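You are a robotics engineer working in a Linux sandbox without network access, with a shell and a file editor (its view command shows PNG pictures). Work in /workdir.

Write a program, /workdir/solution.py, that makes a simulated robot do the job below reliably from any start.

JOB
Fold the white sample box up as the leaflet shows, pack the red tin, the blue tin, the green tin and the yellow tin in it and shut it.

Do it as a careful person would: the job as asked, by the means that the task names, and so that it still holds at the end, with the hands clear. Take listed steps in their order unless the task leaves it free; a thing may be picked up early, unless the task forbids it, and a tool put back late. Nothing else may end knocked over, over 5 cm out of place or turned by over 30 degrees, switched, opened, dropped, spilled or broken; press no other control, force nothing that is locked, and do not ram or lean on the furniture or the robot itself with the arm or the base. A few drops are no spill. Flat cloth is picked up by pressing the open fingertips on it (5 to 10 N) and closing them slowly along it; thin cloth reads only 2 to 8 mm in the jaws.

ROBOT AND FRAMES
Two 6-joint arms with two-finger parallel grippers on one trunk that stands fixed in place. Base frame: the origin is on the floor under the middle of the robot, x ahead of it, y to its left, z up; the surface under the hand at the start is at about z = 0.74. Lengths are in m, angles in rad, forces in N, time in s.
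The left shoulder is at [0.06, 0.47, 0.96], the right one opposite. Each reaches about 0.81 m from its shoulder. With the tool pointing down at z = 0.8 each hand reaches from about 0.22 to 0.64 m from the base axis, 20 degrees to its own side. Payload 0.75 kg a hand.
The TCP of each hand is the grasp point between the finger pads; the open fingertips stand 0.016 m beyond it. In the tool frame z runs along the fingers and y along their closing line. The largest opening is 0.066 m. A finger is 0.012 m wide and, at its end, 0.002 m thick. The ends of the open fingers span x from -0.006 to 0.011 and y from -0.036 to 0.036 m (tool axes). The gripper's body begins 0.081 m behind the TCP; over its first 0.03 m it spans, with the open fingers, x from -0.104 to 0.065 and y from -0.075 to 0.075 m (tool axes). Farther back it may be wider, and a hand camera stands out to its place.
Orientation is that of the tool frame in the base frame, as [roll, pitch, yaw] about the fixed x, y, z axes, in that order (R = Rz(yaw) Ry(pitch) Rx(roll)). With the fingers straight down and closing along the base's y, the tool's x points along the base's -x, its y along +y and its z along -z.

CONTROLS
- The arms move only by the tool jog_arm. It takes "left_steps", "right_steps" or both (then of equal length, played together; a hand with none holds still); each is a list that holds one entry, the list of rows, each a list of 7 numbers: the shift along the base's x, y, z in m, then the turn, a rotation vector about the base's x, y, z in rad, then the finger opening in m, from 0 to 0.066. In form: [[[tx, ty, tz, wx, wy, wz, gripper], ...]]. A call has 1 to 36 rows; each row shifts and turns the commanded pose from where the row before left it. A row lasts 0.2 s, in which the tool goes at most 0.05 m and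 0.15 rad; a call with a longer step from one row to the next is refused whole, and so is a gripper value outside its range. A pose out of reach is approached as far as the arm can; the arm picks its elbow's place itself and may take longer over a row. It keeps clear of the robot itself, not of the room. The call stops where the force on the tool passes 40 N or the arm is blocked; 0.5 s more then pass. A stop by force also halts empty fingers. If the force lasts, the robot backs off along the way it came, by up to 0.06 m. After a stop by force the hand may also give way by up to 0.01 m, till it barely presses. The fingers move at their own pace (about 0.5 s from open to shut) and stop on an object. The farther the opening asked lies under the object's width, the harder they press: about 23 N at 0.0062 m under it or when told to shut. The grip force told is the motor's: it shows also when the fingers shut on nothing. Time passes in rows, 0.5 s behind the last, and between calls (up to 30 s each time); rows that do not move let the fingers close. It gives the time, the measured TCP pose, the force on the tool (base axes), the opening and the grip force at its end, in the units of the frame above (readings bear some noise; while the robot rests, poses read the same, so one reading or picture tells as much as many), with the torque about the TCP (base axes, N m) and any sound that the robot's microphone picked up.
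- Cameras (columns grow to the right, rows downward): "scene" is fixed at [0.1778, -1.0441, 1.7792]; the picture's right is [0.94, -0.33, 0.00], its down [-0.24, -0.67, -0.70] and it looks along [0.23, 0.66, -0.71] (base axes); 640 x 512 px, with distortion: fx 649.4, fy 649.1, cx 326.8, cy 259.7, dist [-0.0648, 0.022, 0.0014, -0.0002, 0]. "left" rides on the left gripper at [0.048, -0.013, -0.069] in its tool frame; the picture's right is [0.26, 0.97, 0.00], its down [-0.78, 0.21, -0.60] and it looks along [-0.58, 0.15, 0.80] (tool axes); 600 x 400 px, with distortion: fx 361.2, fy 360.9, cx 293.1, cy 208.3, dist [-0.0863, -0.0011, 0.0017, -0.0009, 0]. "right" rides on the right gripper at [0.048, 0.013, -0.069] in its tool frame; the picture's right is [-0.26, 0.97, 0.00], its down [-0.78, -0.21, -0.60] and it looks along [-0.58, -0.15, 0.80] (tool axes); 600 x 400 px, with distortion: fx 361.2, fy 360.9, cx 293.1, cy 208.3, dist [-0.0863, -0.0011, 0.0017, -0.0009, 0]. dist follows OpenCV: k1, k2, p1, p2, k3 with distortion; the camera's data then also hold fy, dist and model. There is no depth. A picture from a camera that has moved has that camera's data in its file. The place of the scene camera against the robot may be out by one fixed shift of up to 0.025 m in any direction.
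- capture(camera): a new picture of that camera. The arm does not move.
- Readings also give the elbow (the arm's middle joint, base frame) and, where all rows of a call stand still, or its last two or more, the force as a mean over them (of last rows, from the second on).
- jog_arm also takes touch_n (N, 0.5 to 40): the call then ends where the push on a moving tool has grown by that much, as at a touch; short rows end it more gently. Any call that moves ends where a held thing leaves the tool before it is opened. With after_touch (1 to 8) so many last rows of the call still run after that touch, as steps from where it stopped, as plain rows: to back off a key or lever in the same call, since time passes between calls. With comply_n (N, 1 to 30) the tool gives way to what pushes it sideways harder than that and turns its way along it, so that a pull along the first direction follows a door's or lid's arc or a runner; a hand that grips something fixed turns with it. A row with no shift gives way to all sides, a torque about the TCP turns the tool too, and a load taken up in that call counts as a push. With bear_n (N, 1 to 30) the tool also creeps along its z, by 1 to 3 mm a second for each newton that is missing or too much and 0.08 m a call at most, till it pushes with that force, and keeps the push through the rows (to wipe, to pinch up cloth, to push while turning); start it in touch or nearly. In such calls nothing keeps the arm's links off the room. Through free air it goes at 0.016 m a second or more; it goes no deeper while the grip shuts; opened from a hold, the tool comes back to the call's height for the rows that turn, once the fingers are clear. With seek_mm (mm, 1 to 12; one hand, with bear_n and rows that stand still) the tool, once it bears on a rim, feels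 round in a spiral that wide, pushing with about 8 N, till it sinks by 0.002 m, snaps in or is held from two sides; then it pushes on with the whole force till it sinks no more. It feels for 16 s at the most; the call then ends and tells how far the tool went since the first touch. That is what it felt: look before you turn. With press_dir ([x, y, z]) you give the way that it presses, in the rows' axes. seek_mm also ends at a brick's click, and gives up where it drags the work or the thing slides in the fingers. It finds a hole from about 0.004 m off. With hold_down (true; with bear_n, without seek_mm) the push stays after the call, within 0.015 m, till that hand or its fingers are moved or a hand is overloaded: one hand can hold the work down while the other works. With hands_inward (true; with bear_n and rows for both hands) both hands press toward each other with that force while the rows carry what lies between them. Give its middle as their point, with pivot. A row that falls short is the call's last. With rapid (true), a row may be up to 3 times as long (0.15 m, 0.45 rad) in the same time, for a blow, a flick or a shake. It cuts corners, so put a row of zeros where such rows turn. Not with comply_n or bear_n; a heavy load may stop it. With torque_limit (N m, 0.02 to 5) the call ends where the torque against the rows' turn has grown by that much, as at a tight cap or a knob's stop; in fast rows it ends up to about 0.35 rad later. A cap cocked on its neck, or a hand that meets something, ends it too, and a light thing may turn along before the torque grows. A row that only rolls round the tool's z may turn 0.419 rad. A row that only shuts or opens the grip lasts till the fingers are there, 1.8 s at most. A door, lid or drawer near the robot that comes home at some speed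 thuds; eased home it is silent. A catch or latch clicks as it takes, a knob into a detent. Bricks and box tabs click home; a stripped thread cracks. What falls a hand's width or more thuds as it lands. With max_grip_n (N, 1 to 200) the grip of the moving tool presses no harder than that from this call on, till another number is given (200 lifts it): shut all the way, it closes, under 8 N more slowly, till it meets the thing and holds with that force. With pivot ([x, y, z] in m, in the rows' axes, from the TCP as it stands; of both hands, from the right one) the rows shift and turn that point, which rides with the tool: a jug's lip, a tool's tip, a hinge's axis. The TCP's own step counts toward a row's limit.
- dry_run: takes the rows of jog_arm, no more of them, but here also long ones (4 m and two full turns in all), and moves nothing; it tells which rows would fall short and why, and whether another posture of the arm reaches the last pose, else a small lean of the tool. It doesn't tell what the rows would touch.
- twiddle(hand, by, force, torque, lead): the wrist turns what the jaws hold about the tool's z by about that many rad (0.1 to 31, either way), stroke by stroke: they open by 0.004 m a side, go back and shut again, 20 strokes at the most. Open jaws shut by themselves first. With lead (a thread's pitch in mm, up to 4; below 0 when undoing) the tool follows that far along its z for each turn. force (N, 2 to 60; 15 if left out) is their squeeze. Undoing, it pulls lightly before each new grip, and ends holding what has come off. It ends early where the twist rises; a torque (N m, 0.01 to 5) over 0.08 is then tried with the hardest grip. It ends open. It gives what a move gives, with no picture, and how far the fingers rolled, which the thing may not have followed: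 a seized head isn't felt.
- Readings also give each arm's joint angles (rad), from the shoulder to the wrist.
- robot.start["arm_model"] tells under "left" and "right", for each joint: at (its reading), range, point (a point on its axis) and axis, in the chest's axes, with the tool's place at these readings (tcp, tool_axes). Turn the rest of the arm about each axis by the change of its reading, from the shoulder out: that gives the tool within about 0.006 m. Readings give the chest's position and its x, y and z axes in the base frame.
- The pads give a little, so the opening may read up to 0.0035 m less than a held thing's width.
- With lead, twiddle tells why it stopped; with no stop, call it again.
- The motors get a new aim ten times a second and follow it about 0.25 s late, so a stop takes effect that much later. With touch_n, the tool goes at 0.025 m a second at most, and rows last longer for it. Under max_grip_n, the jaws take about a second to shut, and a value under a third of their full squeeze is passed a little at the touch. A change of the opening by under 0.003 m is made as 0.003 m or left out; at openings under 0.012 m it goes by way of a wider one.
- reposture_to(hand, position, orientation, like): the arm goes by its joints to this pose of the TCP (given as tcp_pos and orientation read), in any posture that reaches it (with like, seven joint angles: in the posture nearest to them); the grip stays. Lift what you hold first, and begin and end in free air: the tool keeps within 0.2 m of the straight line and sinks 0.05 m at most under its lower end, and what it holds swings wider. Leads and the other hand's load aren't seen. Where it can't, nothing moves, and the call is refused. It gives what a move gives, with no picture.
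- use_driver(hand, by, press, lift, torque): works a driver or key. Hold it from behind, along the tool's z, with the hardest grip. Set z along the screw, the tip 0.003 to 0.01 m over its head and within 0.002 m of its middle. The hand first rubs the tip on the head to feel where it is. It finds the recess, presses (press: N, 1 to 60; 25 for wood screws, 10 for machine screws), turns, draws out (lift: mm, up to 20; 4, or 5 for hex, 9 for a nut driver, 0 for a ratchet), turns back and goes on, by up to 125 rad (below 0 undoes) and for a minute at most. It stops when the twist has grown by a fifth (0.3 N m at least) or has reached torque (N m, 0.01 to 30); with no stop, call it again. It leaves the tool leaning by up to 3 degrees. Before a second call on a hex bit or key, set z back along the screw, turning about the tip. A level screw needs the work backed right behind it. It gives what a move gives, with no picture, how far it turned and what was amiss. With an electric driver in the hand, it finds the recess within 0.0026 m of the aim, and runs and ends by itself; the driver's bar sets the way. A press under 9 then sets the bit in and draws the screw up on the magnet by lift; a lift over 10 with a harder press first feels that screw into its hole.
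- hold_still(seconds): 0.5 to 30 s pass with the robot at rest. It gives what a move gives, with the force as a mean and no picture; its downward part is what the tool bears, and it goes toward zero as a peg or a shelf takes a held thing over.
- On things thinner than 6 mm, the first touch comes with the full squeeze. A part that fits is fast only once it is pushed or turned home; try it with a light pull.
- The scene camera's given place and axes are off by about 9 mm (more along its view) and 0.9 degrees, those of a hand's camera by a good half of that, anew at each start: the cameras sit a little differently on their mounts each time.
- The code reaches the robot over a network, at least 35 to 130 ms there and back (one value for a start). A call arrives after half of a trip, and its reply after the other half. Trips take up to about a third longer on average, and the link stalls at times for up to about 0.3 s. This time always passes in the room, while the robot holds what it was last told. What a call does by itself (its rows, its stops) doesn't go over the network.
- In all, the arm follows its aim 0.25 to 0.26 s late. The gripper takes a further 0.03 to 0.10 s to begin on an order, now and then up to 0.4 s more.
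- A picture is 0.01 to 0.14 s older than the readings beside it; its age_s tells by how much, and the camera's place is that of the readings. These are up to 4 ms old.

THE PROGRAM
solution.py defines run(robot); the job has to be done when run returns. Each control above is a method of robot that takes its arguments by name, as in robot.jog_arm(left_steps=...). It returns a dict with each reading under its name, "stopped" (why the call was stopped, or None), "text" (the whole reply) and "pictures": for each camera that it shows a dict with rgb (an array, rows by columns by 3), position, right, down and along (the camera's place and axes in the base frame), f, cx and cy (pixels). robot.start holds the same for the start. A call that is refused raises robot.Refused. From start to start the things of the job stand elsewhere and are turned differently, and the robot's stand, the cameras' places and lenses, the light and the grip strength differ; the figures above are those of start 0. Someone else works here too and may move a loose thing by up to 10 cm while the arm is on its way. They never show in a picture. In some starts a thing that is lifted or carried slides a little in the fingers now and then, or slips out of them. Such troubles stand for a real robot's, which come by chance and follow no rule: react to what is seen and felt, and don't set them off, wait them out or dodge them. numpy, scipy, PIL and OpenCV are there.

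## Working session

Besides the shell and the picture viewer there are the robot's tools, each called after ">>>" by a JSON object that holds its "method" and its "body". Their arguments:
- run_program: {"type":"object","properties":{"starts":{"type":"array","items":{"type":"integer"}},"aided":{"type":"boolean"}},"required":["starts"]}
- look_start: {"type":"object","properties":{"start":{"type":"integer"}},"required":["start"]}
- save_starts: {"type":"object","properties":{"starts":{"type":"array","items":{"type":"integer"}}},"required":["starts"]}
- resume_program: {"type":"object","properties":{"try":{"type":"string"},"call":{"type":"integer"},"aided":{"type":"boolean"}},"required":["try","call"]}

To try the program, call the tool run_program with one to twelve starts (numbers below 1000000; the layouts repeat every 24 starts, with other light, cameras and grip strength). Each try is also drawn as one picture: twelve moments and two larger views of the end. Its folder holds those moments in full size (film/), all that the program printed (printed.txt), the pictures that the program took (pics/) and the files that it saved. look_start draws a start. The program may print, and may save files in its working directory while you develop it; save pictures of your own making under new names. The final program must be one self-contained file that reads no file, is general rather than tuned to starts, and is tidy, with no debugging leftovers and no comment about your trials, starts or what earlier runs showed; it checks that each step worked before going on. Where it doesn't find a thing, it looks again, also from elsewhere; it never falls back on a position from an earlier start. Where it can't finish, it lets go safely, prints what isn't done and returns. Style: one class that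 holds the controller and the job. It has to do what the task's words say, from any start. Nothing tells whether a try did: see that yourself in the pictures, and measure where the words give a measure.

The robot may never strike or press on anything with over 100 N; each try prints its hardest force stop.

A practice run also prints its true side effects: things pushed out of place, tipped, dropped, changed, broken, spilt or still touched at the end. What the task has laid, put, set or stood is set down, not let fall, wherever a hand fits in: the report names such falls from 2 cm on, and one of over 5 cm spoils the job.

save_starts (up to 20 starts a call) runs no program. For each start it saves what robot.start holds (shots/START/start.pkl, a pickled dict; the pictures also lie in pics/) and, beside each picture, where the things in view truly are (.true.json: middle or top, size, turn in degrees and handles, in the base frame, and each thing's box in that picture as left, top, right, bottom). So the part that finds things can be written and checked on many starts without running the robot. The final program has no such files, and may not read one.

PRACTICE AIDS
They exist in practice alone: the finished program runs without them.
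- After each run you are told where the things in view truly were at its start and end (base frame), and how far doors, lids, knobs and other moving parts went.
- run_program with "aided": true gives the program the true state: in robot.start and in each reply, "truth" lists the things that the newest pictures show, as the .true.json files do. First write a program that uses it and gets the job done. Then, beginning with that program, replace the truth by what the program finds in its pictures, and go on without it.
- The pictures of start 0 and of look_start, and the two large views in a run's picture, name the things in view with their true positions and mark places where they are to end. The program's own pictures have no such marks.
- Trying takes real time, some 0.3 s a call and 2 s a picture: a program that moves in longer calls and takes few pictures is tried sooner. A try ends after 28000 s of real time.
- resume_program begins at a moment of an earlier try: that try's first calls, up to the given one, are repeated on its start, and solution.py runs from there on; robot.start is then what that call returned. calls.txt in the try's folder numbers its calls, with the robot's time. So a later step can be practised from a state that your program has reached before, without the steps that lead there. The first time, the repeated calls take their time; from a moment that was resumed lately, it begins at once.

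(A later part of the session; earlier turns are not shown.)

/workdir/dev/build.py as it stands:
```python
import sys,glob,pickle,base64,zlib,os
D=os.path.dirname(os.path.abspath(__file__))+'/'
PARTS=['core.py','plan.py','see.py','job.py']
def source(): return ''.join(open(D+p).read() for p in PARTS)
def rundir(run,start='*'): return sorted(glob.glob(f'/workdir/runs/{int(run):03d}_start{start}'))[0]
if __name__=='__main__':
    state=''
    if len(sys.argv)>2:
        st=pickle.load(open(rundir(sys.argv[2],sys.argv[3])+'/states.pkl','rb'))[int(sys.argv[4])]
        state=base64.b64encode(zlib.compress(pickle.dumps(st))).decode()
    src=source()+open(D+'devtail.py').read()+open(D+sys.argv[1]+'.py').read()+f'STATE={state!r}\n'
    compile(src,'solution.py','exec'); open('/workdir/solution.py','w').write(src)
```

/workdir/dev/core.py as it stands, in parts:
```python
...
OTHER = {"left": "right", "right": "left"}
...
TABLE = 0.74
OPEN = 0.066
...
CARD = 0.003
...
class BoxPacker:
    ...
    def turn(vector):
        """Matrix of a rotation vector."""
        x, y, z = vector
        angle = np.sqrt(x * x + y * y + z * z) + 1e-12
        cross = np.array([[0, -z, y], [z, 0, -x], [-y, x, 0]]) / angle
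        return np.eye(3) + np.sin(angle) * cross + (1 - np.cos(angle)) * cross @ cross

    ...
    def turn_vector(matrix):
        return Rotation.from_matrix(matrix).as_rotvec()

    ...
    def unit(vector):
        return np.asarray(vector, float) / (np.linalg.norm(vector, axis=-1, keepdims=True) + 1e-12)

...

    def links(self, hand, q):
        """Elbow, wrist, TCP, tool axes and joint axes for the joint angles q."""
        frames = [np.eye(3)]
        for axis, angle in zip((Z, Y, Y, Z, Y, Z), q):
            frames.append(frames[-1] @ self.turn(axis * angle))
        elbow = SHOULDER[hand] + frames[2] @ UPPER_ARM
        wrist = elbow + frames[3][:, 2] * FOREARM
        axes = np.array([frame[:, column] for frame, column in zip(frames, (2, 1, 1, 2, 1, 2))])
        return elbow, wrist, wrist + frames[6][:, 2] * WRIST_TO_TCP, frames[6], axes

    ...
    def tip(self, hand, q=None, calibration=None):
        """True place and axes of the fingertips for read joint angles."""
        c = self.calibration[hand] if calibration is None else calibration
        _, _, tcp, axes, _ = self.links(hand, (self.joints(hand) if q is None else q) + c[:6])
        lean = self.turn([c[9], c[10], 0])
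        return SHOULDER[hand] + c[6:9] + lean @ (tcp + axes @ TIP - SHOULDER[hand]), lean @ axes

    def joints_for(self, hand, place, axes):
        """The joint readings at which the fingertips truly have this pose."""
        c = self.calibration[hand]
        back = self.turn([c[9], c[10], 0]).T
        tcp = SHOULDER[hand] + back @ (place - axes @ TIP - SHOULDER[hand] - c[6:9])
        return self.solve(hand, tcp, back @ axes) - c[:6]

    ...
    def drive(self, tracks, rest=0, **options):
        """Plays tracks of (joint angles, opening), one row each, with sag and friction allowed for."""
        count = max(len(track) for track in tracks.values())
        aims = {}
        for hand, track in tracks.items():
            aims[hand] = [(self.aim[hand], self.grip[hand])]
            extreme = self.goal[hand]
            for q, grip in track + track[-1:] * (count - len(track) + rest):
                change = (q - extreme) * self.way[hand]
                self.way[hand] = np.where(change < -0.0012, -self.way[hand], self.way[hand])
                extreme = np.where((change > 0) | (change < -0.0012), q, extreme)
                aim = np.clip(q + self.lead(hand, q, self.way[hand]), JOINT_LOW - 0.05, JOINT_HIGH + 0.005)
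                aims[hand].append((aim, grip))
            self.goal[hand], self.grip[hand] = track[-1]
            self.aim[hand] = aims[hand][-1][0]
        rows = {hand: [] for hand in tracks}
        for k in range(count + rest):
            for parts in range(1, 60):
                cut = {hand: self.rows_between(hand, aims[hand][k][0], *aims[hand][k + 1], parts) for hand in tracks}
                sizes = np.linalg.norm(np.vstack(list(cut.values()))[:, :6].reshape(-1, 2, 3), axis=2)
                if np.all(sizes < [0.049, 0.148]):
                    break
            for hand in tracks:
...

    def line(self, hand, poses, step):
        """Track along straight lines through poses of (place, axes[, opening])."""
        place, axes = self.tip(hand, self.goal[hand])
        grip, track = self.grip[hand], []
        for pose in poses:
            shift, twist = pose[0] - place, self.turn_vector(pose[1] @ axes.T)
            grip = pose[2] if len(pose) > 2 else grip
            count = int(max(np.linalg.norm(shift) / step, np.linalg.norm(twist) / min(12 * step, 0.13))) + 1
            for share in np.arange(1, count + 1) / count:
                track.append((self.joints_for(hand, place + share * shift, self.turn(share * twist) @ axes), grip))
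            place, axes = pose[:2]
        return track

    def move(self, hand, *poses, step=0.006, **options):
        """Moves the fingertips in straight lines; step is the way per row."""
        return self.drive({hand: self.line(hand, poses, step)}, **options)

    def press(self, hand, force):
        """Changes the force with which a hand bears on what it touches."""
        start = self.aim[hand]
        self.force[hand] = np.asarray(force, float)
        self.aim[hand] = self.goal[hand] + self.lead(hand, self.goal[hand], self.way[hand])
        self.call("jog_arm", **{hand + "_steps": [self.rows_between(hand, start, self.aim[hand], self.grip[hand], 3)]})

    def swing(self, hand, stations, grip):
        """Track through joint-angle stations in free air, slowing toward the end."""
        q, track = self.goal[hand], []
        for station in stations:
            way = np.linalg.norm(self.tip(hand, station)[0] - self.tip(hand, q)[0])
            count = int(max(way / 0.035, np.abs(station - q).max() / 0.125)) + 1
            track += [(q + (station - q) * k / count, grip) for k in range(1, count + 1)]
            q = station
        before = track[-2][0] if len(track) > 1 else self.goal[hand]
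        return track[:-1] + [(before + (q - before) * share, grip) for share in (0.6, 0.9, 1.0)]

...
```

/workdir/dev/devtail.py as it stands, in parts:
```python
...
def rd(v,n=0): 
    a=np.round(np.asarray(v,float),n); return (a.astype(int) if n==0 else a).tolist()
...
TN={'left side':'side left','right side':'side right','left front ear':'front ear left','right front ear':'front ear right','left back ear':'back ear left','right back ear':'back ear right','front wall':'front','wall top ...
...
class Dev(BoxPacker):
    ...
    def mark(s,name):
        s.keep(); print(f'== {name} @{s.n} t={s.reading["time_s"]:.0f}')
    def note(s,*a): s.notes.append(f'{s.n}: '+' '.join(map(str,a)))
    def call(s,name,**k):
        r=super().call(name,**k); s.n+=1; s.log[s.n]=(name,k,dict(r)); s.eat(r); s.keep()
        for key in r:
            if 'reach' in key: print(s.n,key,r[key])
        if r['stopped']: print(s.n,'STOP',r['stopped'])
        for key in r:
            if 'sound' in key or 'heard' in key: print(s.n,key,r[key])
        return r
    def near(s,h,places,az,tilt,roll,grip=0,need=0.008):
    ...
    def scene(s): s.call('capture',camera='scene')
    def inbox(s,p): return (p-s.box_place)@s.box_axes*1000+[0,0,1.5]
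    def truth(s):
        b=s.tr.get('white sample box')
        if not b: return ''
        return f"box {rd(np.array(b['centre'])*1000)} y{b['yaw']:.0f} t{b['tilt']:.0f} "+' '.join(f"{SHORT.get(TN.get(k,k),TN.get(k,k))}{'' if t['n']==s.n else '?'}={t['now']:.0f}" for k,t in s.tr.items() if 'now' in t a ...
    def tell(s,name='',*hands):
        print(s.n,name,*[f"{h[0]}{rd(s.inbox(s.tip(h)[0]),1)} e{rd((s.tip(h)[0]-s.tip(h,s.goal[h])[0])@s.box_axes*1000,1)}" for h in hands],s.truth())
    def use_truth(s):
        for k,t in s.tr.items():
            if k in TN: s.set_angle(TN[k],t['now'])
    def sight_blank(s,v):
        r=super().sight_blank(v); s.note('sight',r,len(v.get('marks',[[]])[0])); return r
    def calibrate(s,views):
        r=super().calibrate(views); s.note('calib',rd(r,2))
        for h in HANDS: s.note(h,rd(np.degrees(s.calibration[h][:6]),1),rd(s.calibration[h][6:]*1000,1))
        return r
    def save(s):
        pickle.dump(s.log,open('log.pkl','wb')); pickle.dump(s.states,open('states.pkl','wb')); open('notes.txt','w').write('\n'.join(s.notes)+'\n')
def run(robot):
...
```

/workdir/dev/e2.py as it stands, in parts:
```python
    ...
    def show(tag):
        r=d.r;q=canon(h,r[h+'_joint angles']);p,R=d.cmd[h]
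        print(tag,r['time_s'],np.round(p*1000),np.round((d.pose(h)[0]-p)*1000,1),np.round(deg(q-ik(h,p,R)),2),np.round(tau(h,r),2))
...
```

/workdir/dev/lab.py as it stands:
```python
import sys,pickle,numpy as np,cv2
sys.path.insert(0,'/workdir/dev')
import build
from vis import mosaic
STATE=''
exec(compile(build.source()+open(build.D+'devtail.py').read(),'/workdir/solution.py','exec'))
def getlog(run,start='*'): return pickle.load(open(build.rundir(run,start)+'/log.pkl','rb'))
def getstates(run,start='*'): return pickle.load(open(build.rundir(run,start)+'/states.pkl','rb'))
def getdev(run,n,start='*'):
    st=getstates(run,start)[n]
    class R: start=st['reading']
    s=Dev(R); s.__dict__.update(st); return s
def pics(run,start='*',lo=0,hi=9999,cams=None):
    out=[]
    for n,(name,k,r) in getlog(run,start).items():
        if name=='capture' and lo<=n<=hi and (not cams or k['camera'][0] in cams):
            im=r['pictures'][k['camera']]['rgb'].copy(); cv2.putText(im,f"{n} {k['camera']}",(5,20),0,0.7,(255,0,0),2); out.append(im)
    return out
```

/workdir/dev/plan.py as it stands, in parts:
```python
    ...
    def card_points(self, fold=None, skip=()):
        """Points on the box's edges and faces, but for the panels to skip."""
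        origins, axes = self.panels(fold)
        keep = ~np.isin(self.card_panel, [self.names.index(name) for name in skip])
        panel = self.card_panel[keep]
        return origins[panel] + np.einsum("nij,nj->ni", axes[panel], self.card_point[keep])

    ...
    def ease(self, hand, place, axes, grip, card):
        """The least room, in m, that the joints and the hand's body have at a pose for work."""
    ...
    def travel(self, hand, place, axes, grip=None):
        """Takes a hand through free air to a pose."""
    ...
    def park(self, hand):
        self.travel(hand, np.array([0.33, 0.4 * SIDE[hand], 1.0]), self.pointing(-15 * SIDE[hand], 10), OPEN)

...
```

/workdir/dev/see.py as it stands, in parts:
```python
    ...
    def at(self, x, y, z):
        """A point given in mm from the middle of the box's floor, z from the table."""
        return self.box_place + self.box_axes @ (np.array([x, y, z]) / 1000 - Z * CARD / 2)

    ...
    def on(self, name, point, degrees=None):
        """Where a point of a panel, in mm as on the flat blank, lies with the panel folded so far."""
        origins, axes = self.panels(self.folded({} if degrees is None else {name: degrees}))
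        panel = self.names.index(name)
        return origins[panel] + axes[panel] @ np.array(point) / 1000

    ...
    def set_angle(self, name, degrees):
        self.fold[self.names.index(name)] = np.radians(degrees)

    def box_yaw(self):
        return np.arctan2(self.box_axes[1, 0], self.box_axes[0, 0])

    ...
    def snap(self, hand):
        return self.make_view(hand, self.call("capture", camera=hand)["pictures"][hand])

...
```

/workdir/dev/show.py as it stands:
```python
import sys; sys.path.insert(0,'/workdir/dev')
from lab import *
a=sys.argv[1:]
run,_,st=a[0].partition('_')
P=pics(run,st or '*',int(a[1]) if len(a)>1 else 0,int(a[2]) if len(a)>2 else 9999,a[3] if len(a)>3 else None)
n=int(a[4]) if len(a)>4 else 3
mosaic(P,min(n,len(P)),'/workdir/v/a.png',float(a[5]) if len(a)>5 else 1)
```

View /workdir/v/a.png

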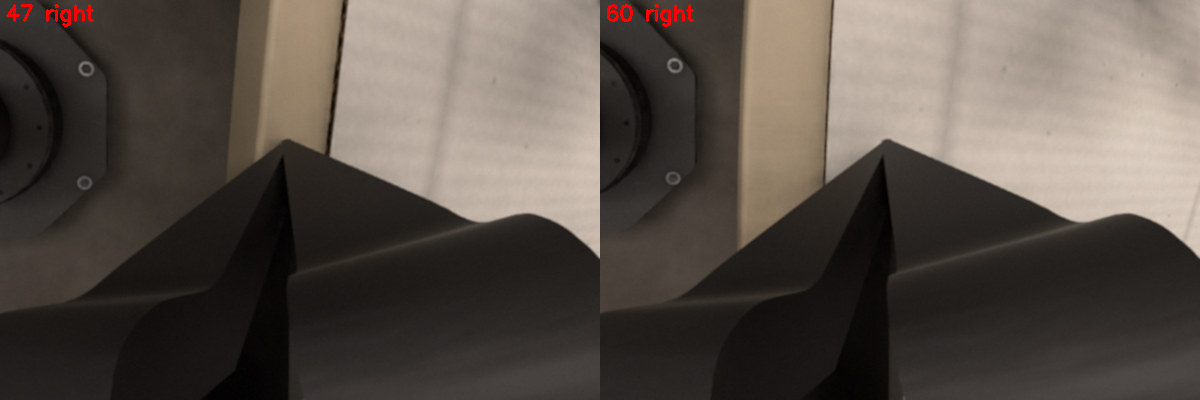

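```bash
cd /workdir; python3 - <<'EOF'
s=open('dev/core.py').read()
s=s.replace('''    def links(self''','''    def tool_axes(self, along, closing):
        """Tool axes with the fingers along one way and closing as nearly as can be along another."""
        across = self.unit(np.cross(closing, along))
        return np.column_stack([across, np.cross(self.unit(along), across), self.unit(along)])

    def links(self''')
open('dev/core.py','w').write(s)
EOF
cat > dev/x2.py <<'EOF'
def exp(s):
    A=s.near('right',[s.at(0,-60,0)],60,20,0)
    s.travel('right',s.at(0,-60,30),A,0); s.move('right',(s.at(0,-60,1),A),step=0.004); s.press('right',-20*Z); s.tell('hold','right')
    h='left'
    for lam,mu,F in((6,28,4),(6,28,8),(14,42,6)):
        B=s.box_axes@s.turn(Y*np.radians(lam))@s.turn(-X*np.radians(mu))@s.tool_axes(-Z,X)
        off=B@[0.004,OPEN/2,0]
        P=lambda p:(p-off,B)
        print('lam',lam,mu,F,round(s.ease(h,s.at(137,50,0)-off,B,OPEN,s.card_points()),3))
        def t(n): print(n,rd(s.inbox(s.tip(h)[0]+off),1),s.truth())
        s.travel(h,*P(s.at(138,50,25)),OPEN); s.move(h,P(s.at(138,50,-1))); t('down')
        s.move(h,P(s.at(129,50,-1)),step=0.002); t('in'); s.press(h,-F*X); t('press'); s.snap(h)
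        for a in(3,6,9,12,18,30,45):
            s.move(h,P(s.on('side right',(129,50,-1.5),a)),step=0.002); t(f'a{a}')
        s.snap(h); s.force[h]=np.zeros(3)
        s.move(h,P(s.at(137,50,35))); t('off')
EOF
python3 dev/build.py x2 7 7 41 && python3 dev/fake.py | grep -v 'box \[' | head
```

```text
lam 6 28 4 0.027
lam 6 28 8 0.027
lam 14 42 6 0.019
```

>>> {"method": "resume_program", "body": {"try": "007_start7", "call": 41, "aided": true}}

```text
start 7: the program ran to its end; ended at 154 s after 45 calls; force stops 0; side effects: sample box is still touched; picture: runs/013_start7/film.png
truly, at the start (base frame, m): white sample box middle [0.433, 0.072, 0.741], turned 1.0 degrees; red tin middle [0.402, -0.24, 0.754], turned -100.0 degrees; white sample box inside top [0.433, 0.074, 0.743], turned 1.0 degrees; blue tin middle [0.479, -0.237, 0.754], turned -91.0 degrees; green tin middle [0.557, -0.234, 0.754], turned -82.0 degrees; yellow tin middle [0.635, -0.231, 0.754], turned -73.0 degrees; white sample box left side middle [0.321, 0.07, 0.741], turned to 0.0 degrees (shut 90.0, open 0.0); tin carrier middle [0.518, -0.235, 0.743], turned -88.0 degrees; green cloth middle [0.51, -0.414, 0.758], its own corners [[0.488, -0.306, 0.741], [0.493, -0.423, 0.745], [0.501, -0.579, 0.741], [0.6, -0.346, 0.741]], 38% lying open; white sample box left front ear middle [0.324, -0.032, 0.741], turned to -0.0 degrees (shut 90.0, open 0.0); white sample box left back ear middle [0.32, 0.17, 0.741], turned to 0.0 degrees (shut 90.0, open 0.0); white sample box front wall middle [0.435, -0.029, 0.741], turned to -0.0 degrees (shut 90.0, open 0.0); white sample box wall top middle [0.436, -0.052, 0.741], turned to -0.0 degrees (shut 90.0, open 0.0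); white sample box back wall middle [0.43, 0.174, 0.741], turned to -0.0 degrees (shut 90.0, open 0.0); white sample box inner wall middle [0.436, -0.074, 0.741], turned to -0.0 degrees (shut 90.0, open 0.0); white sample box right side middle [0.544, 0.075, 0.741], turned to 0.0 degrees (shut 90.0, open 0.0)
truly, at the end (base frame, m): white sample box middle [0.425, 0.075, 0.741], turned 6.0 degrees; red tin middle [0.402, -0.24, 0.754], turned -100.0 degrees; white sample box inside top [0.425, 0.077, 0.743], turned 6.0 degrees; blue tin middle [0.479, -0.237, 0.754], turned -91.0 degrees; green tin middle [0.557, -0.234, 0.754], turned -82.0 degrees; yellow tin middle [0.635, -0.231, 0.754], turned -73.0 degrees; white sample box front wall middle [0.435, -0.025, 0.742], turned to 0.0 degrees (shut 90.0, open 0.0); white sample box wall top middle [0.438, -0.048, 0.742], turned to -0.0 degrees (shut 90.0, open 0.0); white sample box right side middle [0.535, 0.087, 0.742], turned to 0.6 degrees (shut 90.0, open 0.0); white sample box right back ear middle [0.525, 0.187, 0.742], turned to 0.0 degrees (shut 90.0, open 0.0); white sample box inner wall middle [0.44, -0.07, 0.742], turned to -0.0 degrees (shut 90.0, open 0.0); white sample box left front ear middle [0.325, -0.038, 0.742], turned to 0.0 degrees (shut 90.0, open 0.0); white sample box right front ear middle [0.546, -0.015, 0.742], turned to 0.0 degrees (shut 90.0, open 0.0); white sample box left side middle [0.314, 0.064, 0.742], turned to 0.0 degrees (shut 90.0, open 0.0); white sample box back wall middle [0.414, 0.176, 0.741], turned to -0.0 degrees (shut 90.0, open 0.0); white sample box right lid wing middle [0.505, 0.285, 0.742], turned to 0.0 degrees (shut 90.0, open 0.0)
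truly, parts that move: white sample box left side turns from 90 (shut) to 0 (open) degrees: 0 at the start, 0 to 0 on the way, 0 at the end; white sample box left front ear turns from 90 (shut) to 0 (open) degrees: -0 at the start, -0 to -0 on the way, 0 at the end; white sample box left back ear turns from 90 (shut) to 0 (open) degrees: 0 at the start, 0 to 0 on the way, 0 at the end; white sample box front wall turns from 90 (shut) to 0 (open) degrees: -0 at the start, -0 to -0 on the way, 0 at the end; white sample box wall top turns from 90 (shut) to 0 (open) degrees: -0 at the start, -0 to -0 on the way, -0 at the end; white sample box back wall turns from 90 (shut) to 0 (open) degrees: -0 at the start, -0 to -0 on the way, -0 at the end; white sample box inner wall turns from 90 (shut) to 0 (open) degrees: -0 at the start, -0 to -0 on the way, -0 at the end; white sample box right side turns from 90 (shut) to 0 (open) degrees: 0 at the start, 0 to 7.5 on the way, 0.6 at the end
44 hold r[-0.8, -57.6, 4.0] e[-0.8, 2.4, 3.0] box [433, 73, 741] y1 t0 
lam 6 28 4 0.027
down [138.7, 49.2, -0.0] box [433, 73, 741] y1 t0 
in [130.4, 50.3, -0.2] box [433, 73, 741] y1 t0 
press [129.8, 50.6, -0.3] box [433, 73, 741] y1 t0 
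a3 [128.9, 51.6, 0.3] box [432, 73, 741] y2 t0 
a6 [128.5, 51.8, 1.3] box [432, 73, 741] y2 t0 sR=2
a9 [128.4, 51.9, 2.3] box [432, 73, 742] y2 t0 sR=4
a12 [128.1, 52.5, 3.2] box [431, 73, 742] y2 t0 sR=5
a18 [126.9, 53.5, 5.3] box [431, 74, 742] y2 t0 sR=8
a30 [118.7, 46.9, 16.2] box [430, 74, 741] y3 t0 
a45 [113.2, 46.9, 24.2] box [430, 74, 741] y3 t0 
off [138.3, 50.0, 34.9] box [430, 74, 741] y3 t0 
lam 6 28 8 0.027
down [140.0, 50.3, 0.5] box [430, 74, 741] y3 t0 
in [131.4, 50.0, -0.2] box [430, 74, 741] y3 t0 
press [126.4, 47.6, 0.0] box [430, 74, 741] y3 t0 
a3 [125.0, 49.1, 0.3] box [429, 74, 742] y3 t0 
a6 [124.2, 50.1, 1.0] box [429, 74, 742] y4 t0 sR=1
a9 [123.9, 50.3, 1.6] box [429, 74, 742] y4 t0 sR=2
a12 [123.8, 50.5, 2.9] box [428, 74, 742] y4 t0 sR=4
a18 [122.7, 51.5, 5.0] box [428, 74, 742] y4 t0 sR=7
a30 [113.1, 43.7, 14.1] box [426, 75, 741] y5 t0 
a45 [106.7, 42.9, 22.2] box [426, 75, 741] y5 t0 
off [137.6, 50.2, 35.5] box [426, 75, 741] y5 t0 
lam 14 42 6 0.019
down [140.3, 50.1, 0.5] box [426, 75, 741] y5 t0 
in [132.0, 50.3, 0.2] box [426, 75, 741] y5 t0 
press [124.5, 44.3, 0.7] box [426, 75, 741] y5 t0 
a3 [121.1, 44.0, 0.9] box [426, 75, 741] y5 t0 
a6 [120.9, 44.3, 1.0] box [426, 75, 741] y5 t0 
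a9 [120.9, 44.2, 2.2] box [426, 75, 741] y5 t0 sR=2
a12 [120.9, 44.4, 3.3] box [426, 75, 742] y5 t0 sR=3
a18 [119.6, 45.7, 5.9] box [425, 75, 742] y6 t0 sR=6
a30 [116.5, 44.4, 15.4] box [425, 75, 741] y6 t0 
a45 [110.6, 44.6, 23.5] box [425, 75, 741] y6 t0 
off [138.1, 49.2, 35.1] box [425, 75, 741] y6 t0 
== end @86 t=154
```

```bash
cd /workdir; python3 - <<'EOF'
s=open('dev/core.py').read()
s=s.replace('''"""Plays tracks of (joint angles, opening), one row each''','''"""Plays tracks of (joint angles, opening, force), one row each''')
s=s.replace("for q, grip in track + track","for q, grip, self.force[hand] in track + track")
s=s.replace("self.goal[hand], self.grip[hand] = track[-1]\n","self.goal[hand], self.grip[hand] = track[-1][:2]\n")
i=s.index("    def line(self"); j=s.index("    def move(self")
s=s[:i]+'''    def line(self, hand, poses, step):
        """Track along straight lines through poses of (place, axes[, opening[, force]])."""
        last, track = (*self.tip(hand, self.goal[hand]), self.grip[hand], self.force[hand]), []
        for pose in poses:
            pose = tuple(pose) + last[len(pose):]
            shift, twist, push = pose[0] - last[0], self.turn_vector(pose[1] @ last[1].T), pose[3] - last[3]
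            count = int(np.max(np.linalg.norm([shift, twist, push], axis=1) / [step, min(20 * step, 0.13), 6])) + 1
            for share in np.arange(1, count + 1) / count:
                q = self.joints_for(hand, last[0] + share * shift, self.turn(share * twist) @ last[1])
                track.append((q, pose[2], last[3] + share * push))
            last = pose
        return track

'''+s[j:]
i=s.index("        start = self.aim[hand]\n"); j=s.index("    def swing(self")
s=s[:i]+'''        return self.move(hand, (*self.tip(hand, self.goal[hand]), self.grip[hand], force))

'''+s[j:]
s=s.replace("* k / count, grip) for k","* k / count, grip, 0 * Z) for k").replace("* share, grip) for share","* share, grip, 0 * Z) for share")
open('dev/core.py','w').write(s)
EOF
cat > dev/x2.py <<'EOF'
def hold(s,h,x,y,az,tilt=20,roll=0,F=20):
    A=s.near(h,[s.at(x,y,0)],az,tilt,roll)
    s.travel(h,s.at(x,y,30),A,0); s.move(h,(s.at(x,y,1),A),(s.at(x,y,1),A,0,-F*Z),step=0.004); s.tell('hold',h)
def free(s,h,up=0.05):
    p,A=s.tip(h,s.goal[h]); s.move(h,(p,A,s.grip[h],0*Z),(p+up*Z,A),step=0.01)
def hook(s,h,name,pt,inward,lam,mu,N,Ft,angles,G=OPEN):
    pt=np.array([*pt,-1.5]); inw=np.array([*inward,0.]); w=s.box_axes@inw; side=np.cross(Z,w)
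    z=s.turn(w*np.radians(mu))@s.turn(-side*np.radians(lam))@-Z
    best=None
    for sg in(1,-1):
        B=s.tool_axes(z,-sg*w); off=B@[0,sg*G/2,0]; e=min(s.ease(h,s.on(name,pt,a)-off,B,G,s.card_points()) for a in(0,angles[-1]))
        if best is None or e>best[0]: best=(e,B,off)
    e,B,off=best; print(name,'lam',lam,mu,N,'ease',round(e,3)); o=OTHER[h]; F0=s.force[o]
    def t(n): print(' ',n,rd(s.inbox(s.tip(h)[0]+off),1),rd((s.tip(h)[0]-s.tip(h,s.goal[h])[0])*1000),s.truth())
    p=s.on(name,pt-8*inw,0)-off
    s.travel(h,p+0.025*Z,B,G); s.move(h,(p-0.001*Z,B),step=0.004)
    p=s.on(name,pt+2*inw,0)-off-0.001*Z
    s.move(h,(p,B),step=0.002); t('in')
    for a in [0]+angles:
        R=s.turn(side*np.radians(a)); F=R@(N*w+Ft*Z*min(a/8,1))
        s.drive({h:s.line(h,[(s.on(name,pt+2*inw,a)-off-0.001*Z*(a==0),B,G,F)],0.002),o:s.line(o,[(*s.tip(o,s.goal[o]),0,F0-F*[1,1,0])],0.002)}); t(f'a{a}')
    s.snap(h); s.scene(); s.press(o,F0)
    s.move(h,(s.on(name,pt+2*inw,a)-off,B,G,0*Z),(s.on(name,pt-12*inw,a)-off,B),(s.on(name,pt-12*inw,a)-off+0.02*Z,B)); t('off'); s.use_truth()
def exp(s):
    hold(s,'left',60,20,-70)
    hook(s,'right','front ear right',(107,-127.5),(0,1),45,-10,3,0.5,[5,10,20,40,60,80]); s.mark('ear')
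    hook(s,'right','front',(50,-166),(0,1),52,0,6,2,[3,6,10,20,30,45]); s.mark('front')
    s.park('right'); free(s,'left'); s.park('left')
    hold(s,'right',0,20,70,45)
    hook(s,'left','side right',(130.8,25),(-1,0),6,30,14,3,[4,8,12,18,25,35,45,60])
EOF
python3 dev/build.py x2 7 7 41 && python3 dev/fake.py | grep -v 'box \[' | head -20
```

```text
front ear right lam 45 -10 3 ease 0.002
   !! arm gap 0.001
   !! arm gap 0.001
   !! arm gap -0.003
== ear @57 t=30
front lam 52 0 6 ease 0.023
== front @71 t=51
  use right 70 40 0
side right lam 6 30 14 ease 0.011
   !! arm gap 0.0
```

>>> {"method": "resume_program", "body": {"try": "007_start7", "call": 41, "aided": true}}

```text
start 7: the program ran to its end; ended at 189 s after 51 calls; force stops 0; side effects: sample box is still touched; picture: runs/014_start7/film.png
truly, at the start (base frame, m): white sample box middle [0.433, 0.072, 0.741], turned 1.0 degrees; red tin middle [0.402, -0.24, 0.754], turned -100.0 degrees; white sample box inside top [0.433, 0.074, 0.743], turned 1.0 degrees; blue tin middle [0.479, -0.237, 0.754], turned -91.0 degrees; green tin middle [0.557, -0.234, 0.754], turned -82.0 degrees; yellow tin middle [0.635, -0.231, 0.754], turned -73.0 degrees; white sample box left side middle [0.321, 0.07, 0.741], turned to 0.0 degrees (shut 90.0, open 0.0); tin carrier middle [0.518, -0.235, 0.743], turned -88.0 degrees; green cloth middle [0.51, -0.414, 0.758], its own corners [[0.488, -0.306, 0.741], [0.493, -0.423, 0.745], [0.501, -0.579, 0.741], [0.6, -0.346, 0.741]], 38% lying open; white sample box left front ear middle [0.324, -0.032, 0.741], turned to -0.0 degrees (shut 90.0, open 0.0); white sample box left back ear middle [0.32, 0.17, 0.741], turned to 0.0 degrees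 (shut 90.0, open 0.0); white sample box front wall middle [0.435, -0.029, 0.741], turned to -0.0 degrees (shut 90.0, open 0.0); white sample box wall top middle [0.436, -0.052, 0.741], turned to -0.0 degrees (shut 90.0, open 0.0); white sample box back wall middle [0.43, 0.174, 0.741], turned to -0.0 degrees (shut 90.0, open 0.0); white sample box inner wall middle [0.436, -0.074, 0.741], turned to -0.0 degrees (shut 90.0, open 0.0); white sample box right side middle [0.544, 0.075, 0.741], turned to 0.0 degrees (shut 90.0, open 0.0)
truly, at the end (base frame, m): white sample box middle [0.43, 0.071, 0.741], turned 3.0 degrees; red tin middle [0.402, -0.24, 0.754], turned -100.0 degrees; white sample box inside top [0.43, 0.073, 0.743], turned 3.0 degrees; blue tin middle [0.479, -0.237, 0.754], turned -91.0 degrees; green tin middle [0.557, -0.234, 0.754], turned -82.0 degrees; yellow tin middle [0.635, -0.231, 0.754], turned -73.0 degrees; white sample box right side middle [0.54, 0.077, 0.749], turned to 22.7 degrees (shut 90.0, open 0.0); white sample box back wall middle [0.425, 0.172, 0.741], turned to 0.0 degrees (shut 90.0, open 0.0); white sample box right back ear middle [0.534, 0.177, 0.749], turned to 0.0 degrees (shut 90.0, open 0.0); white sample box front wall middle [0.435, -0.03, 0.742], turned to 2.1 degrees (shut 90.0, open 0.0); white sample box left side middle [0.319, 0.066, 0.742], turned to 0.0 degrees (shut 90.0, open 0.0); white sample box wall top middle [0.436, -0.053, 0.743], turned to -1.1 degrees (shut 90.0, open 0.0); white sample box left back ear middle [0.314, 0.166, 0.742], turned to 0.0 degrees (shut 90.0, open 0.0); white sample box right front ear middle [0.544, -0.026, 0.749], turned to 0.3 degrees (shut 90.0, open 0.0); white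 sample box inner wall middle [0.437, -0.075, 0.743], turned to -0.7 degrees (shut 90.0, open 0.0); white sample box left front ear middle [0.324, -0.037, 0.742], turned to 0.1 degrees (shut 90.0, open 0.0)
truly, parts that move: white sample box left side turns from 90 (shut) to 0 (open) degrees: 0 at the start, 0 to 0 on the way, 0 at the end; white sample box left front ear turns from 90 (shut) to 0 (open) degrees: -0 at the start, -0 to 0.1 on the way, 0.1 at the end; white sample box left back ear turns from 90 (shut) to 0 (open) degrees: 0 at the start, 0 to 0 on the way, 0 at the end; white sample box front wall turns from 90 (shut) to 0 (open) degrees: -0 at the start, -0 to 16.8 on the way, 2.1 at the end; white sample box wall top turns from 90 (shut) to 0 (open) degrees: -0 at the start, -1.1 to 12.5 on the way, -1.1 at the end; white sample box back wall turns from 90 (shut) to 0 (open) degrees: -0 at the start, -0 to -0 on the way, 0 at the end; white sample box inner wall turns from 90 (shut) to 0 (open) degrees: -0 at the start, -0.7 to 11.1 on the way, -0.7 at the end; white sample box right side turns from 90 (shut) to 0 (open) degrees: 0 at the start, 0 to 49.8 on the way, 22.7 at the end
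43 hold l[61.9, 17.8, 3.9] e[1.9, -2.2, 2.9] box [434, 71, 741] y1 t0 
front ear right lam 45 -10 3 ease -0.0
  in [109.9, -129.8, 0.9] [3, -4, 2] box [434, 71, 741] y1 t0 
  a0 [110.4, -129.6, 0.8] [3, -4, 2] box [434, 71, 741] y1 t0 
  a5 [108.1, -129.7, 2.3] [1, -4, -2] box [434, 71, 741] y1 t0 feR=2
  a10 [108.1, -129.3, 6.2] [1, -4, -2] box [434, 71, 741] y1 t0 feR=6
  a20 [101.7, -119.0, 15.6] [-5, 4, -1] box [434, 71, 741] y1 t0 
  a40 [102.1, -113.3, 28.2] [-5, 2, -3] box [434, 71, 741] y1 t0 
  a60 [102.5, -101.6, 40.0] [-5, 2, -2] box [434, 71, 741] y1 t0 
  a80 [103.7, -88.9, 44.6] [-3, -1, -3] box [435, 70, 741] y1 t0 
  off [107.3, -91.8, 81.3] [0, -1, 0] box [435, 70, 741] y1 t0 
== ear @57 t=128
front lam 52 0 6 ease 0.023
  in [50.0, -168.6, 1.1] [0, -5, 2] box [435, 70, 741] y1 t0 
  a0 [50.3, -168.5, 1.2] [0, -4, 2] box [435, 70, 741] y1 t0 
  a3 [50.1, -168.5, 3.3] [0, -5, -1] box [435, 70, 741] y1 t0 
  a6 [50.3, -168.1, 8.0] [0, -4, -1] box [435, 70, 741] y1 t0 front=2 rim=2 inner=2
  a10 [50.3, -166.6, 14.6] [0, -4, 0] box [435, 70, 741] y1 t0 front=4 rim=5 inner=4
  a20 [50.4, -161.8, 29.5] [0, -2, 1] box [435, 70, 741] y1 t0 front=9 rim=11 inner=10
  a30 [50.3, -156.1, 42.0] [0, -2, 1] box [435, 70, 741] y1 t0 front=17 rim=12 inner=11
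  a45 [41.6, -136.3, 57.6] [-8, 5, -1] box [435, 70, 741] y1 t0 front=2 rim=-1
  off [49.6, -152.9, 89.6] [0, -2, 1] box [435, 70, 741] y1 t0 front=2 rim=-1
== front @71 t=149
  use right 70 40 0
76 hold r[-0.4, 20.7, 5.5] e[-0.4, 0.7, 4.5] box [435, 71, 741] y1 t0 front=2 rim=-1
side right lam 6 30 14 ease 0.012
  in [132.5, 26.0, 2.3] [4, 1, 3] box [435, 71, 741] y1 t0 front=2 rim=-1
  a0 [131.6, 25.9, 2.8] [3, 1, 4] box [435, 71, 741] y1 t0 front=2 rim=-1
  a4 [131.0, 26.4, 7.5] [2, 1, 5] box [435, 71, 741] y1 t0 front=2 rim=-1 sR=7
  a8 [130.1, 27.0, 9.2] [1, 2, 4] box [434, 71, 741] y2 t0 front=2 rim=-1 sR=10
  a12 [129.4, 27.4, 10.9] [1, 2, 3] box [434, 71, 741] y2 t0 front=2 rim=-1 sR=12
  a18 [128.6, 27.8, 12.3] [1, 3, 1] box [433, 71, 741] y2 t0 front=2 rim=-1 sR=14
  a25 [125.2, 29.6, 15.1] [-1, 5, -1] box [431, 71, 741] y3 t0 front=2 rim=-1 sR=18
  a35 [124.3, 29.9, 17.7] [1, 5, -4] box [431, 71, 741] y3 t0 front=2 rim=-1 sR=22
  a45 [120.4, 29.6, 25.6] [1, 5, -1] box [431, 71, 741] y3 t0 front=2 rim=-1 sR=35
  a60 [113.6, 29.7, 32.6] [2, 5, 0] box [431, 71, 741] y3 t0 front=2 rim=-1 sR=50
  off [119.3, 26.2, 63.5] [1, 1, -2] box [430, 71, 741] y3 t0 front=2 rim=-1 sR=23
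== end @92 t=189
```

```bash
cd /workdir; python3 - <<'EOF'
s=open('dev/x2.py').read()
i=s.index('def exp(s)')
open('dev/xlib.py','w').write(s[:i])
s=open('dev/build.py').read()
s=s.replace("+open(D+sys.argv[1]","+open(D+'xlib.py').read()+open(D+sys.argv[1]")
open('dev/build.py','w').write(s)
EOF
cat > dev/x3.py <<'EOF'
def exp(s):
    h='left'; free(s,'right'); hold(s,'right',-30,-45,70,40,0,15)
    B=s.tip(h,s.goal[h])[1]; sg=np.sign(B[0,1]); off=B@[0,sg*OPEN/2,0]
    P=lambda a,r=120:(s.on('side right',(r,25,-1.5),a)-off,B)
    s.move(h,(s.at(145,25,50)-off,B),(s.at(145,25,12)-off,B))
    def t(n): print(n,rd(s.inbox(s.tip(h)[0]+off),1),s.reading[h+'_wrist_force'],s.truth())
    for x,z in((120,14),(110,20),(100,24),(135,24),(92,26),(125,26),(82,28),(115,28),(72,28),(110,28),(65,24),(105,28)):
        s.move(h,(s.at(x,25,z)-off,B),step=0.004); t('')
    s.call('hold_still',seconds=20); t('wait'); s.snap(h); s.scene()
EOF
python3 dev/build.py x3 14 7 92 && python3 dev/fake.py | grep -v 'box \[' | head -20
```

```text
  use right 70 35 0
```

>>> {"method": "resume_program", "body": {"try": "014_start7", "call": 92, "aided": true}}

```text
start 7: the program ran to its end; ended at 249 s after 19 calls; force stops 0; side effects: sample box is still touched; picture: runs/015_start7/film.png
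truly, at the start (base frame, m): white sample box middle [0.433, 0.072, 0.741], turned 1.0 degrees; red tin middle [0.402, -0.24, 0.754], turned -100.0 degrees; white sample box inside top [0.433, 0.074, 0.743], turned 1.0 degrees; blue tin middle [0.479, -0.237, 0.754], turned -91.0 degrees; green tin middle [0.557, -0.234, 0.754], turned -82.0 degrees; yellow tin middle [0.635, -0.231, 0.754], turned -73.0 degrees; white sample box left side middle [0.321, 0.07, 0.741], turned to 0.0 degrees (shut 90.0, open 0.0); tin carrier middle [0.518, -0.235, 0.743], turned -88.0 degrees; green cloth middle [0.51, -0.414, 0.758], its own corners [[0.488, -0.306, 0.741], [0.493, -0.423, 0.745], [0.501, -0.579, 0.741], [0.6, -0.346, 0.741]], 38% lying open; white sample box left front ear middle [0.324, -0.032, 0.741], turned to -0.0 degrees (shut 90.0, open 0.0); white sample box left back ear middle [0.32, 0.17, 0.741], turned to 0.0 degrees (shut 90.0, open 0.0); white sample box front wall middle [0.435, -0.029, 0.741], turned to -0.0 degrees (shut 90.0, open 0.0); white sample box wall top middle [0.436, -0.052, 0.741], turned to -0.0 degrees (shut 90.0, open 0.0); white sample box back wall middle [0.43, 0.174, 0.741], turned to -0.0 degrees (shut 90.0, open 0.0); white sample box inner wall middle [0.436, -0.074, 0.741], turned to -0.0 degrees (shut 90.0, open 0.0); white sample box right side middle [0.544, 0.075, 0.741], turned to 0.0 degrees (shut 90.0, open 0.0)
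truly, at the end (base frame, m): white sample box middle [0.427, 0.075, 0.741], turned 5.0 degrees; red tin middle [0.402, -0.24, 0.754], turned -100.0 degrees; white sample box inside top [0.427, 0.076, 0.743], turned 5.0 degrees; blue tin middle [0.479, -0.237, 0.754], turned -91.0 degrees; green tin middle [0.557, -0.234, 0.754], turned -82.0 degrees; yellow tin middle [0.635, -0.231, 0.754], turned -73.0 degrees; white sample box right side middle [0.536, 0.085, 0.749], turned to 23.7 degrees (shut 90.0, open 0.0); white sample box front wall middle [0.436, -0.026, 0.742], turned to 2.1 degrees (shut 90.0, open 0.0); white sample box right back ear middle [0.526, 0.185, 0.749], turned to 0.0 degrees (shut 90.0, open 0.0); white sample box wall top middle [0.438, -0.049, 0.743], turned to -1.0 degrees (shut 90.0, open 0.0); white sample box left side middle [0.316, 0.065, 0.742], turned to 0.0 degrees (shut 90.0, open 0.0); white sample box left front ear middle [0.326, -0.037, 0.742], turned to 0.1 degrees (shut 90.0, open 0.0); white sample box inner wall middle [0.44, -0.071, 0.743], turned to -0.7 degrees (shut 90.0, open 0.0); white sample box back wall middle [0.418, 0.176, 0.741], turned to 0.0 degrees (shut 90.0, open 0.0); white sample box right front ear middle [0.545, -0.017, 0.749], turned to 0.3 degrees (shut 90.0, open 0.0); white sample box right lid wing middle [0.51, 0.283, 0.742], turned to 0.0 degrees (shut 90.0, open 0.0)
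truly, parts that move: white sample box left side turns from 90 (shut) to 0 (open) degrees: 0 at the start, 0 to 0 on the way, 0 at the end; white sample box left front ear turns from 90 (shut) to 0 (open) degrees: -0 at the start, -0 to 0.1 on the way, 0.1 at the end; white sample box left back ear turns from 90 (shut) to 0 (open) degrees: 0 at the start, 0 to 0 on the way, 0 at the end; white sample box front wall turns from 90 (shut) to 0 (open) degrees: -0 at the start, -0 to 16.8 on the way, 2.1 at the end; white sample box wall top turns from 90 (shut) to 0 (open) degrees: -0 at the start, -1.1 to 12.5 on the way, -1 at the end; white sample box back wall turns from 90 (shut) to 0 (open) degrees: -0 at the start, -0 to -0 on the way, 0 at the end; white sample box inner wall turns from 90 (shut) to 0 (open) degrees: -0 at the start, -0.7 to 11.1 on the way, -0.7 at the end; white sample box right side turns from 90 (shut) to 0 (open) degrees: 0 at the start, 0 to 49.8 on the way, 23.7 at the end
  use right 70 35 0
95 hold r[-29.0, -45.3, 5.3] e[1.0, -0.3, 4.3] box [430, 72, 741] y3 t0 front=2 rim=-1 sR=23
 [122.6, 26.5, 15.7] [23.7, -9.5, -7.6] box [430, 72, 741] y3 t0 front=2 rim=-1 sR=28
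 [116.4, 30.5, 21.2] [22.8, -9.4, -7.5] box [428, 73, 741] y4 t0 front=2 rim=-1 sR=38
 [110.0, 32.8, 26.7] [24.0, -7.1, -6.4] box [426, 74, 741] y5 t0 front=2 rim=-1 sR=48
 [134.1, 26.2, 24.2] [-20.6, 9.0, 2.9] box [426, 74, 741] y5 t0 front=2 rim=-1 sR=24
 [91.3, 25.4, 24.1] [16.6, -8.5, -6.6] box [426, 74, 741] y5 t0 front=2 rim=-1 sR=24
 [124.5, 26.0, 25.1] [-19.2, 8.5, 3.3] box [426, 74, 741] y5 t0 front=2 rim=-1 sR=24
 [82.3, 26.3, 25.5] [15.7, -7.6, -7.0] box [426, 75, 741] y5 t0 front=2 rim=-1 sR=24
 [115.0, 27.0, 26.9] [-18.2, 8.5, 3.3] box [426, 75, 741] y5 t0 front=2 rim=-1 sR=24
 [72.1, 26.8, 26.1] [16.8, -8.1, -6.5] box [427, 75, 741] y5 t0 front=2 rim=-1 sR=24
 [111.0, 27.2, 28.1] [-17.2, 8.1, 4.3] box [427, 75, 741] y5 t0 front=2 rim=-1 sR=24
 [64.7, 27.1, 21.6] [16.3, -7.7, -7.4] box [427, 75, 741] y5 t0 front=2 rim=-1 sR=24
 [105.2, 28.6, 27.4] [-16.9, 8.3, 3.9] box [427, 75, 741] y5 t0 front=2 rim=-1 sR=24
wait [106.5, 28.8, 26.5] [-6.2, 2.4, 2.6] box [427, 75, 741] y5 t0 front=2 rim=-1 sR=24
== end @111 t=249
```

```bash
cd /workdir; python3 - <<'EOF'
s=open('dev/devtail.py').read()
s=s.replace('''            if k in TN: s.set_angle(TN[k],t['now'])
''','''            if k in TN: s.set_angle(TN[k],t['now'])
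        p,y=s.true_pose(); d,dy,c=getattr(s,'gauge',(np.array([.0028,-.0023,0]),-0.006,np.array([.433,.072,0])))
        s.box_place=c+s.turn(Z*dy)@(p-c)+d; s.box_place[2]=TABLE+CARD/2; s.box_axes=s.turn(Z*(y+dy))
    def true_pose(s):
        b=s.tr['white sample box']; P=[(np.zeros(3),b['centre'])]+[(s.creases[s.names.index(TN[k])][0],t['pivot']) for k,t in s.tr.items() if k in('left side','right side','front wall','back wall') and t['n']==b['n']]
        a,w=np.array(P).transpose(1,0,2); a0,w0=a-a.mean(0),w-w.mean(0); y0=np.radians(b['yaw'])
        y=np.arctan2((a0[:,0]*w0[:,1]-a0[:,1]*w0[:,0]).sum()+0.003*np.sin(y0),(a0*w0)[:,:2].sum()+0.003*np.cos(y0))
        return w.mean(0)-s.turn(Z*y)@a.mean(0),y
''')
s=s.replace('''s.note('calib',rd(r,2))
''','''s.note('calib',rd(r,2))
        if s.tr: p,y=s.true_pose(); s.gauge=(s.box_place-p,s.box_yaw()-y,p); s.note('gauge',s.gauge)
''')
open('dev/devtail.py','w').write(s)
EOF
cat > dev/x3.py <<'EOF'
def exp(s):
    h='left'; o='right'; s.use_truth(); free(s,o); hold(s,o,-20,0,70,40,0,20); s.use_truth()
    B=s.tip(h,s.goal[h])[1]; sg=np.sign(B[0,1]); off=B@[0,sg*OPEN/2,0]; F0=s.force[o]
    def P(a):
        e=s.on('side right',(130.8,15,-1.5),a)
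        return (e-0.012*Z if a<90 else s.on('side right',(118.8,15,-1.5),a))-off
    def t(n): print(n,rd(s.inbox(s.tip(h)[0]+off),1),rd((s.tip(h)[0]-s.tip(h,s.goal[h])[0])*1000),s.truth())
    def go(A,f):
        F=[f*(s.on('side right',(0,0,1000),a)-s.on('side right',(0,0,0),a)) for a in A]
        s.drive({h:s.line(h,[(P(a),B,OPEN,x) for a,x in zip(A,F)],0.003),o:s.line(o,[(*s.tip(o,s.goal[o]),0,F0-F[-1]*[1,1,0])],0.002)}); t(A[-1]); s.use_truth()
    s.move(h,(s.at(140,15,50)-off,B),(s.at(140,15,6)-off,B))
    go([20],0); go([30,40,50],3); go([60,70],3); go([80,90],3); s.scene(); go([70,45],0); go([70,90,105],3); go([90,60],0); go([90,105,120],3); s.scene(); go([90,70],0);  go([90,110,135],3); go([110,90,70],0); go([90,110,130,150],3); go([130,110,90,70],0)
    s.call('hold_still',seconds=20); t('wait'); s.snap(h); s.scene()
EOF
python3 dev/build.py x3 14 7 92 && python3 dev/fake.py | grep -v 'box \[' | head -20
```

```text
(no output)
```

>>> {"method": "resume_program", "body": {"try": "014_start7", "call": 92, "aided": true}}

```text
start 7: the program ran to its end; ended at 258 s after 22 calls; force stops 0; side effects: sample box is still touched; picture: runs/016_start7/film.png
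truly, at the start (base frame, m): white sample box middle [0.433, 0.072, 0.741], turned 1.0 degrees; red tin middle [0.402, -0.24, 0.754], turned -100.0 degrees; white sample box inside top [0.433, 0.074, 0.743], turned 1.0 degrees; blue tin middle [0.479, -0.237, 0.754], turned -91.0 degrees; green tin middle [0.557, -0.234, 0.754], turned -82.0 degrees; yellow tin middle [0.635, -0.231, 0.754], turned -73.0 degrees; white sample box left side middle [0.321, 0.07, 0.741], turned to 0.0 degrees (shut 90.0, open 0.0); tin carrier middle [0.518, -0.235, 0.743], turned -88.0 degrees; green cloth middle [0.51, -0.414, 0.758], its own corners [[0.488, -0.306, 0.741], [0.493, -0.423, 0.745], [0.501, -0.579, 0.741], [0.6, -0.346, 0.741]], 38% lying open; white sample box left front ear middle [0.324, -0.032, 0.741], turned to -0.0 degrees (shut 90.0, open 0.0); white sample box left back ear middle [0.32, 0.17, 0.741], turned to 0.0 degrees (shut 90.0, open 0.0); white sample box front wall middle [0.435, -0.029, 0.741], turned to -0.0 degrees (shut 90.0, open 0.0); white sample box wall top middle [0.436, -0.052, 0.741], turned to -0.0 degrees (shut 90.0, open 0.0); white sample box back wall middle [0.43, 0.174, 0.741], turned to -0.0 degrees (shut 90.0, open 0.0); white sample box inner wall middle [0.436, -0.074, 0.741], turned to -0.0 degrees (shut 90.0, open 0.0); white sample box right side middle [0.544, 0.075, 0.741], turned to 0.0 degrees (shut 90.0, open 0.0)
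truly, at the end (base frame, m): white sample box middle [0.429, 0.074, 0.741], turned 4.0 degrees; red tin middle [0.402, -0.24, 0.754], turned -100.0 degrees; white sample box inside top [0.429, 0.076, 0.743], turned 4.0 degrees; blue tin middle [0.479, -0.237, 0.754], turned -91.0 degrees; green tin middle [0.557, -0.234, 0.754], turned -82.0 degrees; yellow tin middle [0.635, -0.231, 0.754], turned -73.0 degrees; white sample box right side middle [0.527, 0.081, 0.76], turned to 68.1 degrees (shut 90.0, open 0.0); white sample box right back ear middle [0.521, 0.181, 0.759], turned to 0.0 degrees (shut 90.0, open 0.0); white sample box left side middle [0.318, 0.067, 0.742], turned to 0.0 degrees (shut 90.0, open 0.0); white sample box front wall middle [0.436, -0.027, 0.742], turned to 1.8 degrees (shut 90.0, open 0.0); white sample box back wall middle [0.422, 0.176, 0.741], turned to 0.0 degrees (shut 90.0, open 0.0); white sample box wall top middle [0.437, -0.049, 0.743], turned to -1.0 degrees (shut 90.0, open 0.0); white sample box left front ear middle [0.325, -0.035, 0.742], turned to 0.1 degrees (shut 90.0, open 0.0); white sample box right front ear middle [0.535, -0.021, 0.759], turned to -1.4 degrees (shut 90.0, open 0.0); white sample box inner wall middle [0.439, -0.072, 0.743], turned to -0.7 degrees (shut 90.0, open 0.0); white sample box left back ear middle [0.311, 0.167, 0.742], turned to 0.0 degrees (shut 90.0, open 0.0)
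truly, parts that move: white sample box left side turns from 90 (shut) to 0 (open) degrees: 0 at the start, 0 to 0 on the way, 0 at the end; white sample box left front ear turns from 90 (shut) to 0 (open) degrees: -0 at the start, -0 to 0.1 on the way, 0.1 at the end; white sample box left back ear turns from 90 (shut) to 0 (open) degrees: 0 at the start, 0 to 0 on the way, 0 at the end; white sample box front wall turns from 90 (shut) to 0 (open) degrees: -0 at the start, -0 to 2.1 on the way, 1.8 at the end; white sample box wall top turns from 90 (shut) to 0 (open) degrees: -0 at the start, -1.1 to -0 on the way, -1 at the end; white sample box back wall turns from 90 (shut) to 0 (open) degrees: -0 at the start, -0 to -0 on the way, 0 at the end; white sample box inner wall turns from 90 (shut) to 0 (open) degrees: -0 at the start, -0.7 to -0 on the way, -0.7 at the end; white sample box right side turns from 90 (shut) to 0 (open) degrees: 0 at the start, 0 to 131.2 on the way, 68.1 at the end
95 hold r[-19.6, 0.5, 5.6] e[0.4, 0.5, 4.6] box [430, 72, 741] y3 t0 front=2 rim=-1 sR=23
20 [131.0, 15.7, 2.5] [2, 1, 1] box [430, 72, 741] y3 t0 front=2 rim=-1 sR=23
50 [118.1, 13.8, 18.7] [0, -1, 0] box [429, 72, 741] y3 t0 front=2 rim=-1 sR=46
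70 [107.4, 15.1, 26.8] [1, 0, 1] box [429, 73, 741] y3 t0 front=2 rim=-1 sR=66
90 [94.1, 14.0, 30.4] [1, -1, 2] box [429, 73, 741] y4 t0 front=2 rim=-1 sR=88
45 [120.8, 15.8, 16.8] [0, 1, 1] box [429, 73, 741] y4 t0 front=2 rim=-1 sR=43
105 [89.3, 16.8, 28.2] [3, 2, 0] box [429, 74, 741] y4 t0 front=2 rim=-1 sR=98
60 [113.7, 16.4, 22.2] [1, 1, -1] box [429, 74, 741] y4 t0 front=2 rim=-1 sR=57
120 [83.9, 16.3, 28.0] [5, 2, 2] box [429, 74, 741] y4 t0 front=2 rim=-1 sR=109
70 [108.7, 16.5, 26.0] [2, 2, 0] box [429, 74, 741] y4 t0 front=2 rim=-1 sR=65
135 [79.5, 16.6, 26.0] [6, 2, 4] box [429, 74, 741] y4 t0 front=2 rim=-1 sR=121 feR=-1
70 [107.4, 16.0, 25.8] [1, 1, 0] box [429, 74, 741] y4 t0 front=2 rim=-1 sR=67 feR=-1
150 [75.8, 16.0, 22.5] [7, 1, 6] box [429, 74, 741] y4 t0 front=2 rim=-1 sR=131 feR=-2
70 [107.8, 15.2, 25.6] [1, 0, 0] box [429, 74, 741] y4 t0 front=2 rim=-1 sR=68 feR=-1
wait [109.0, 14.6, 24.2] [3, 0, -2] box [429, 74, 741] y4 t0 front=2 rim=-1 sR=68 feR=-1
== end @114 t=257
```

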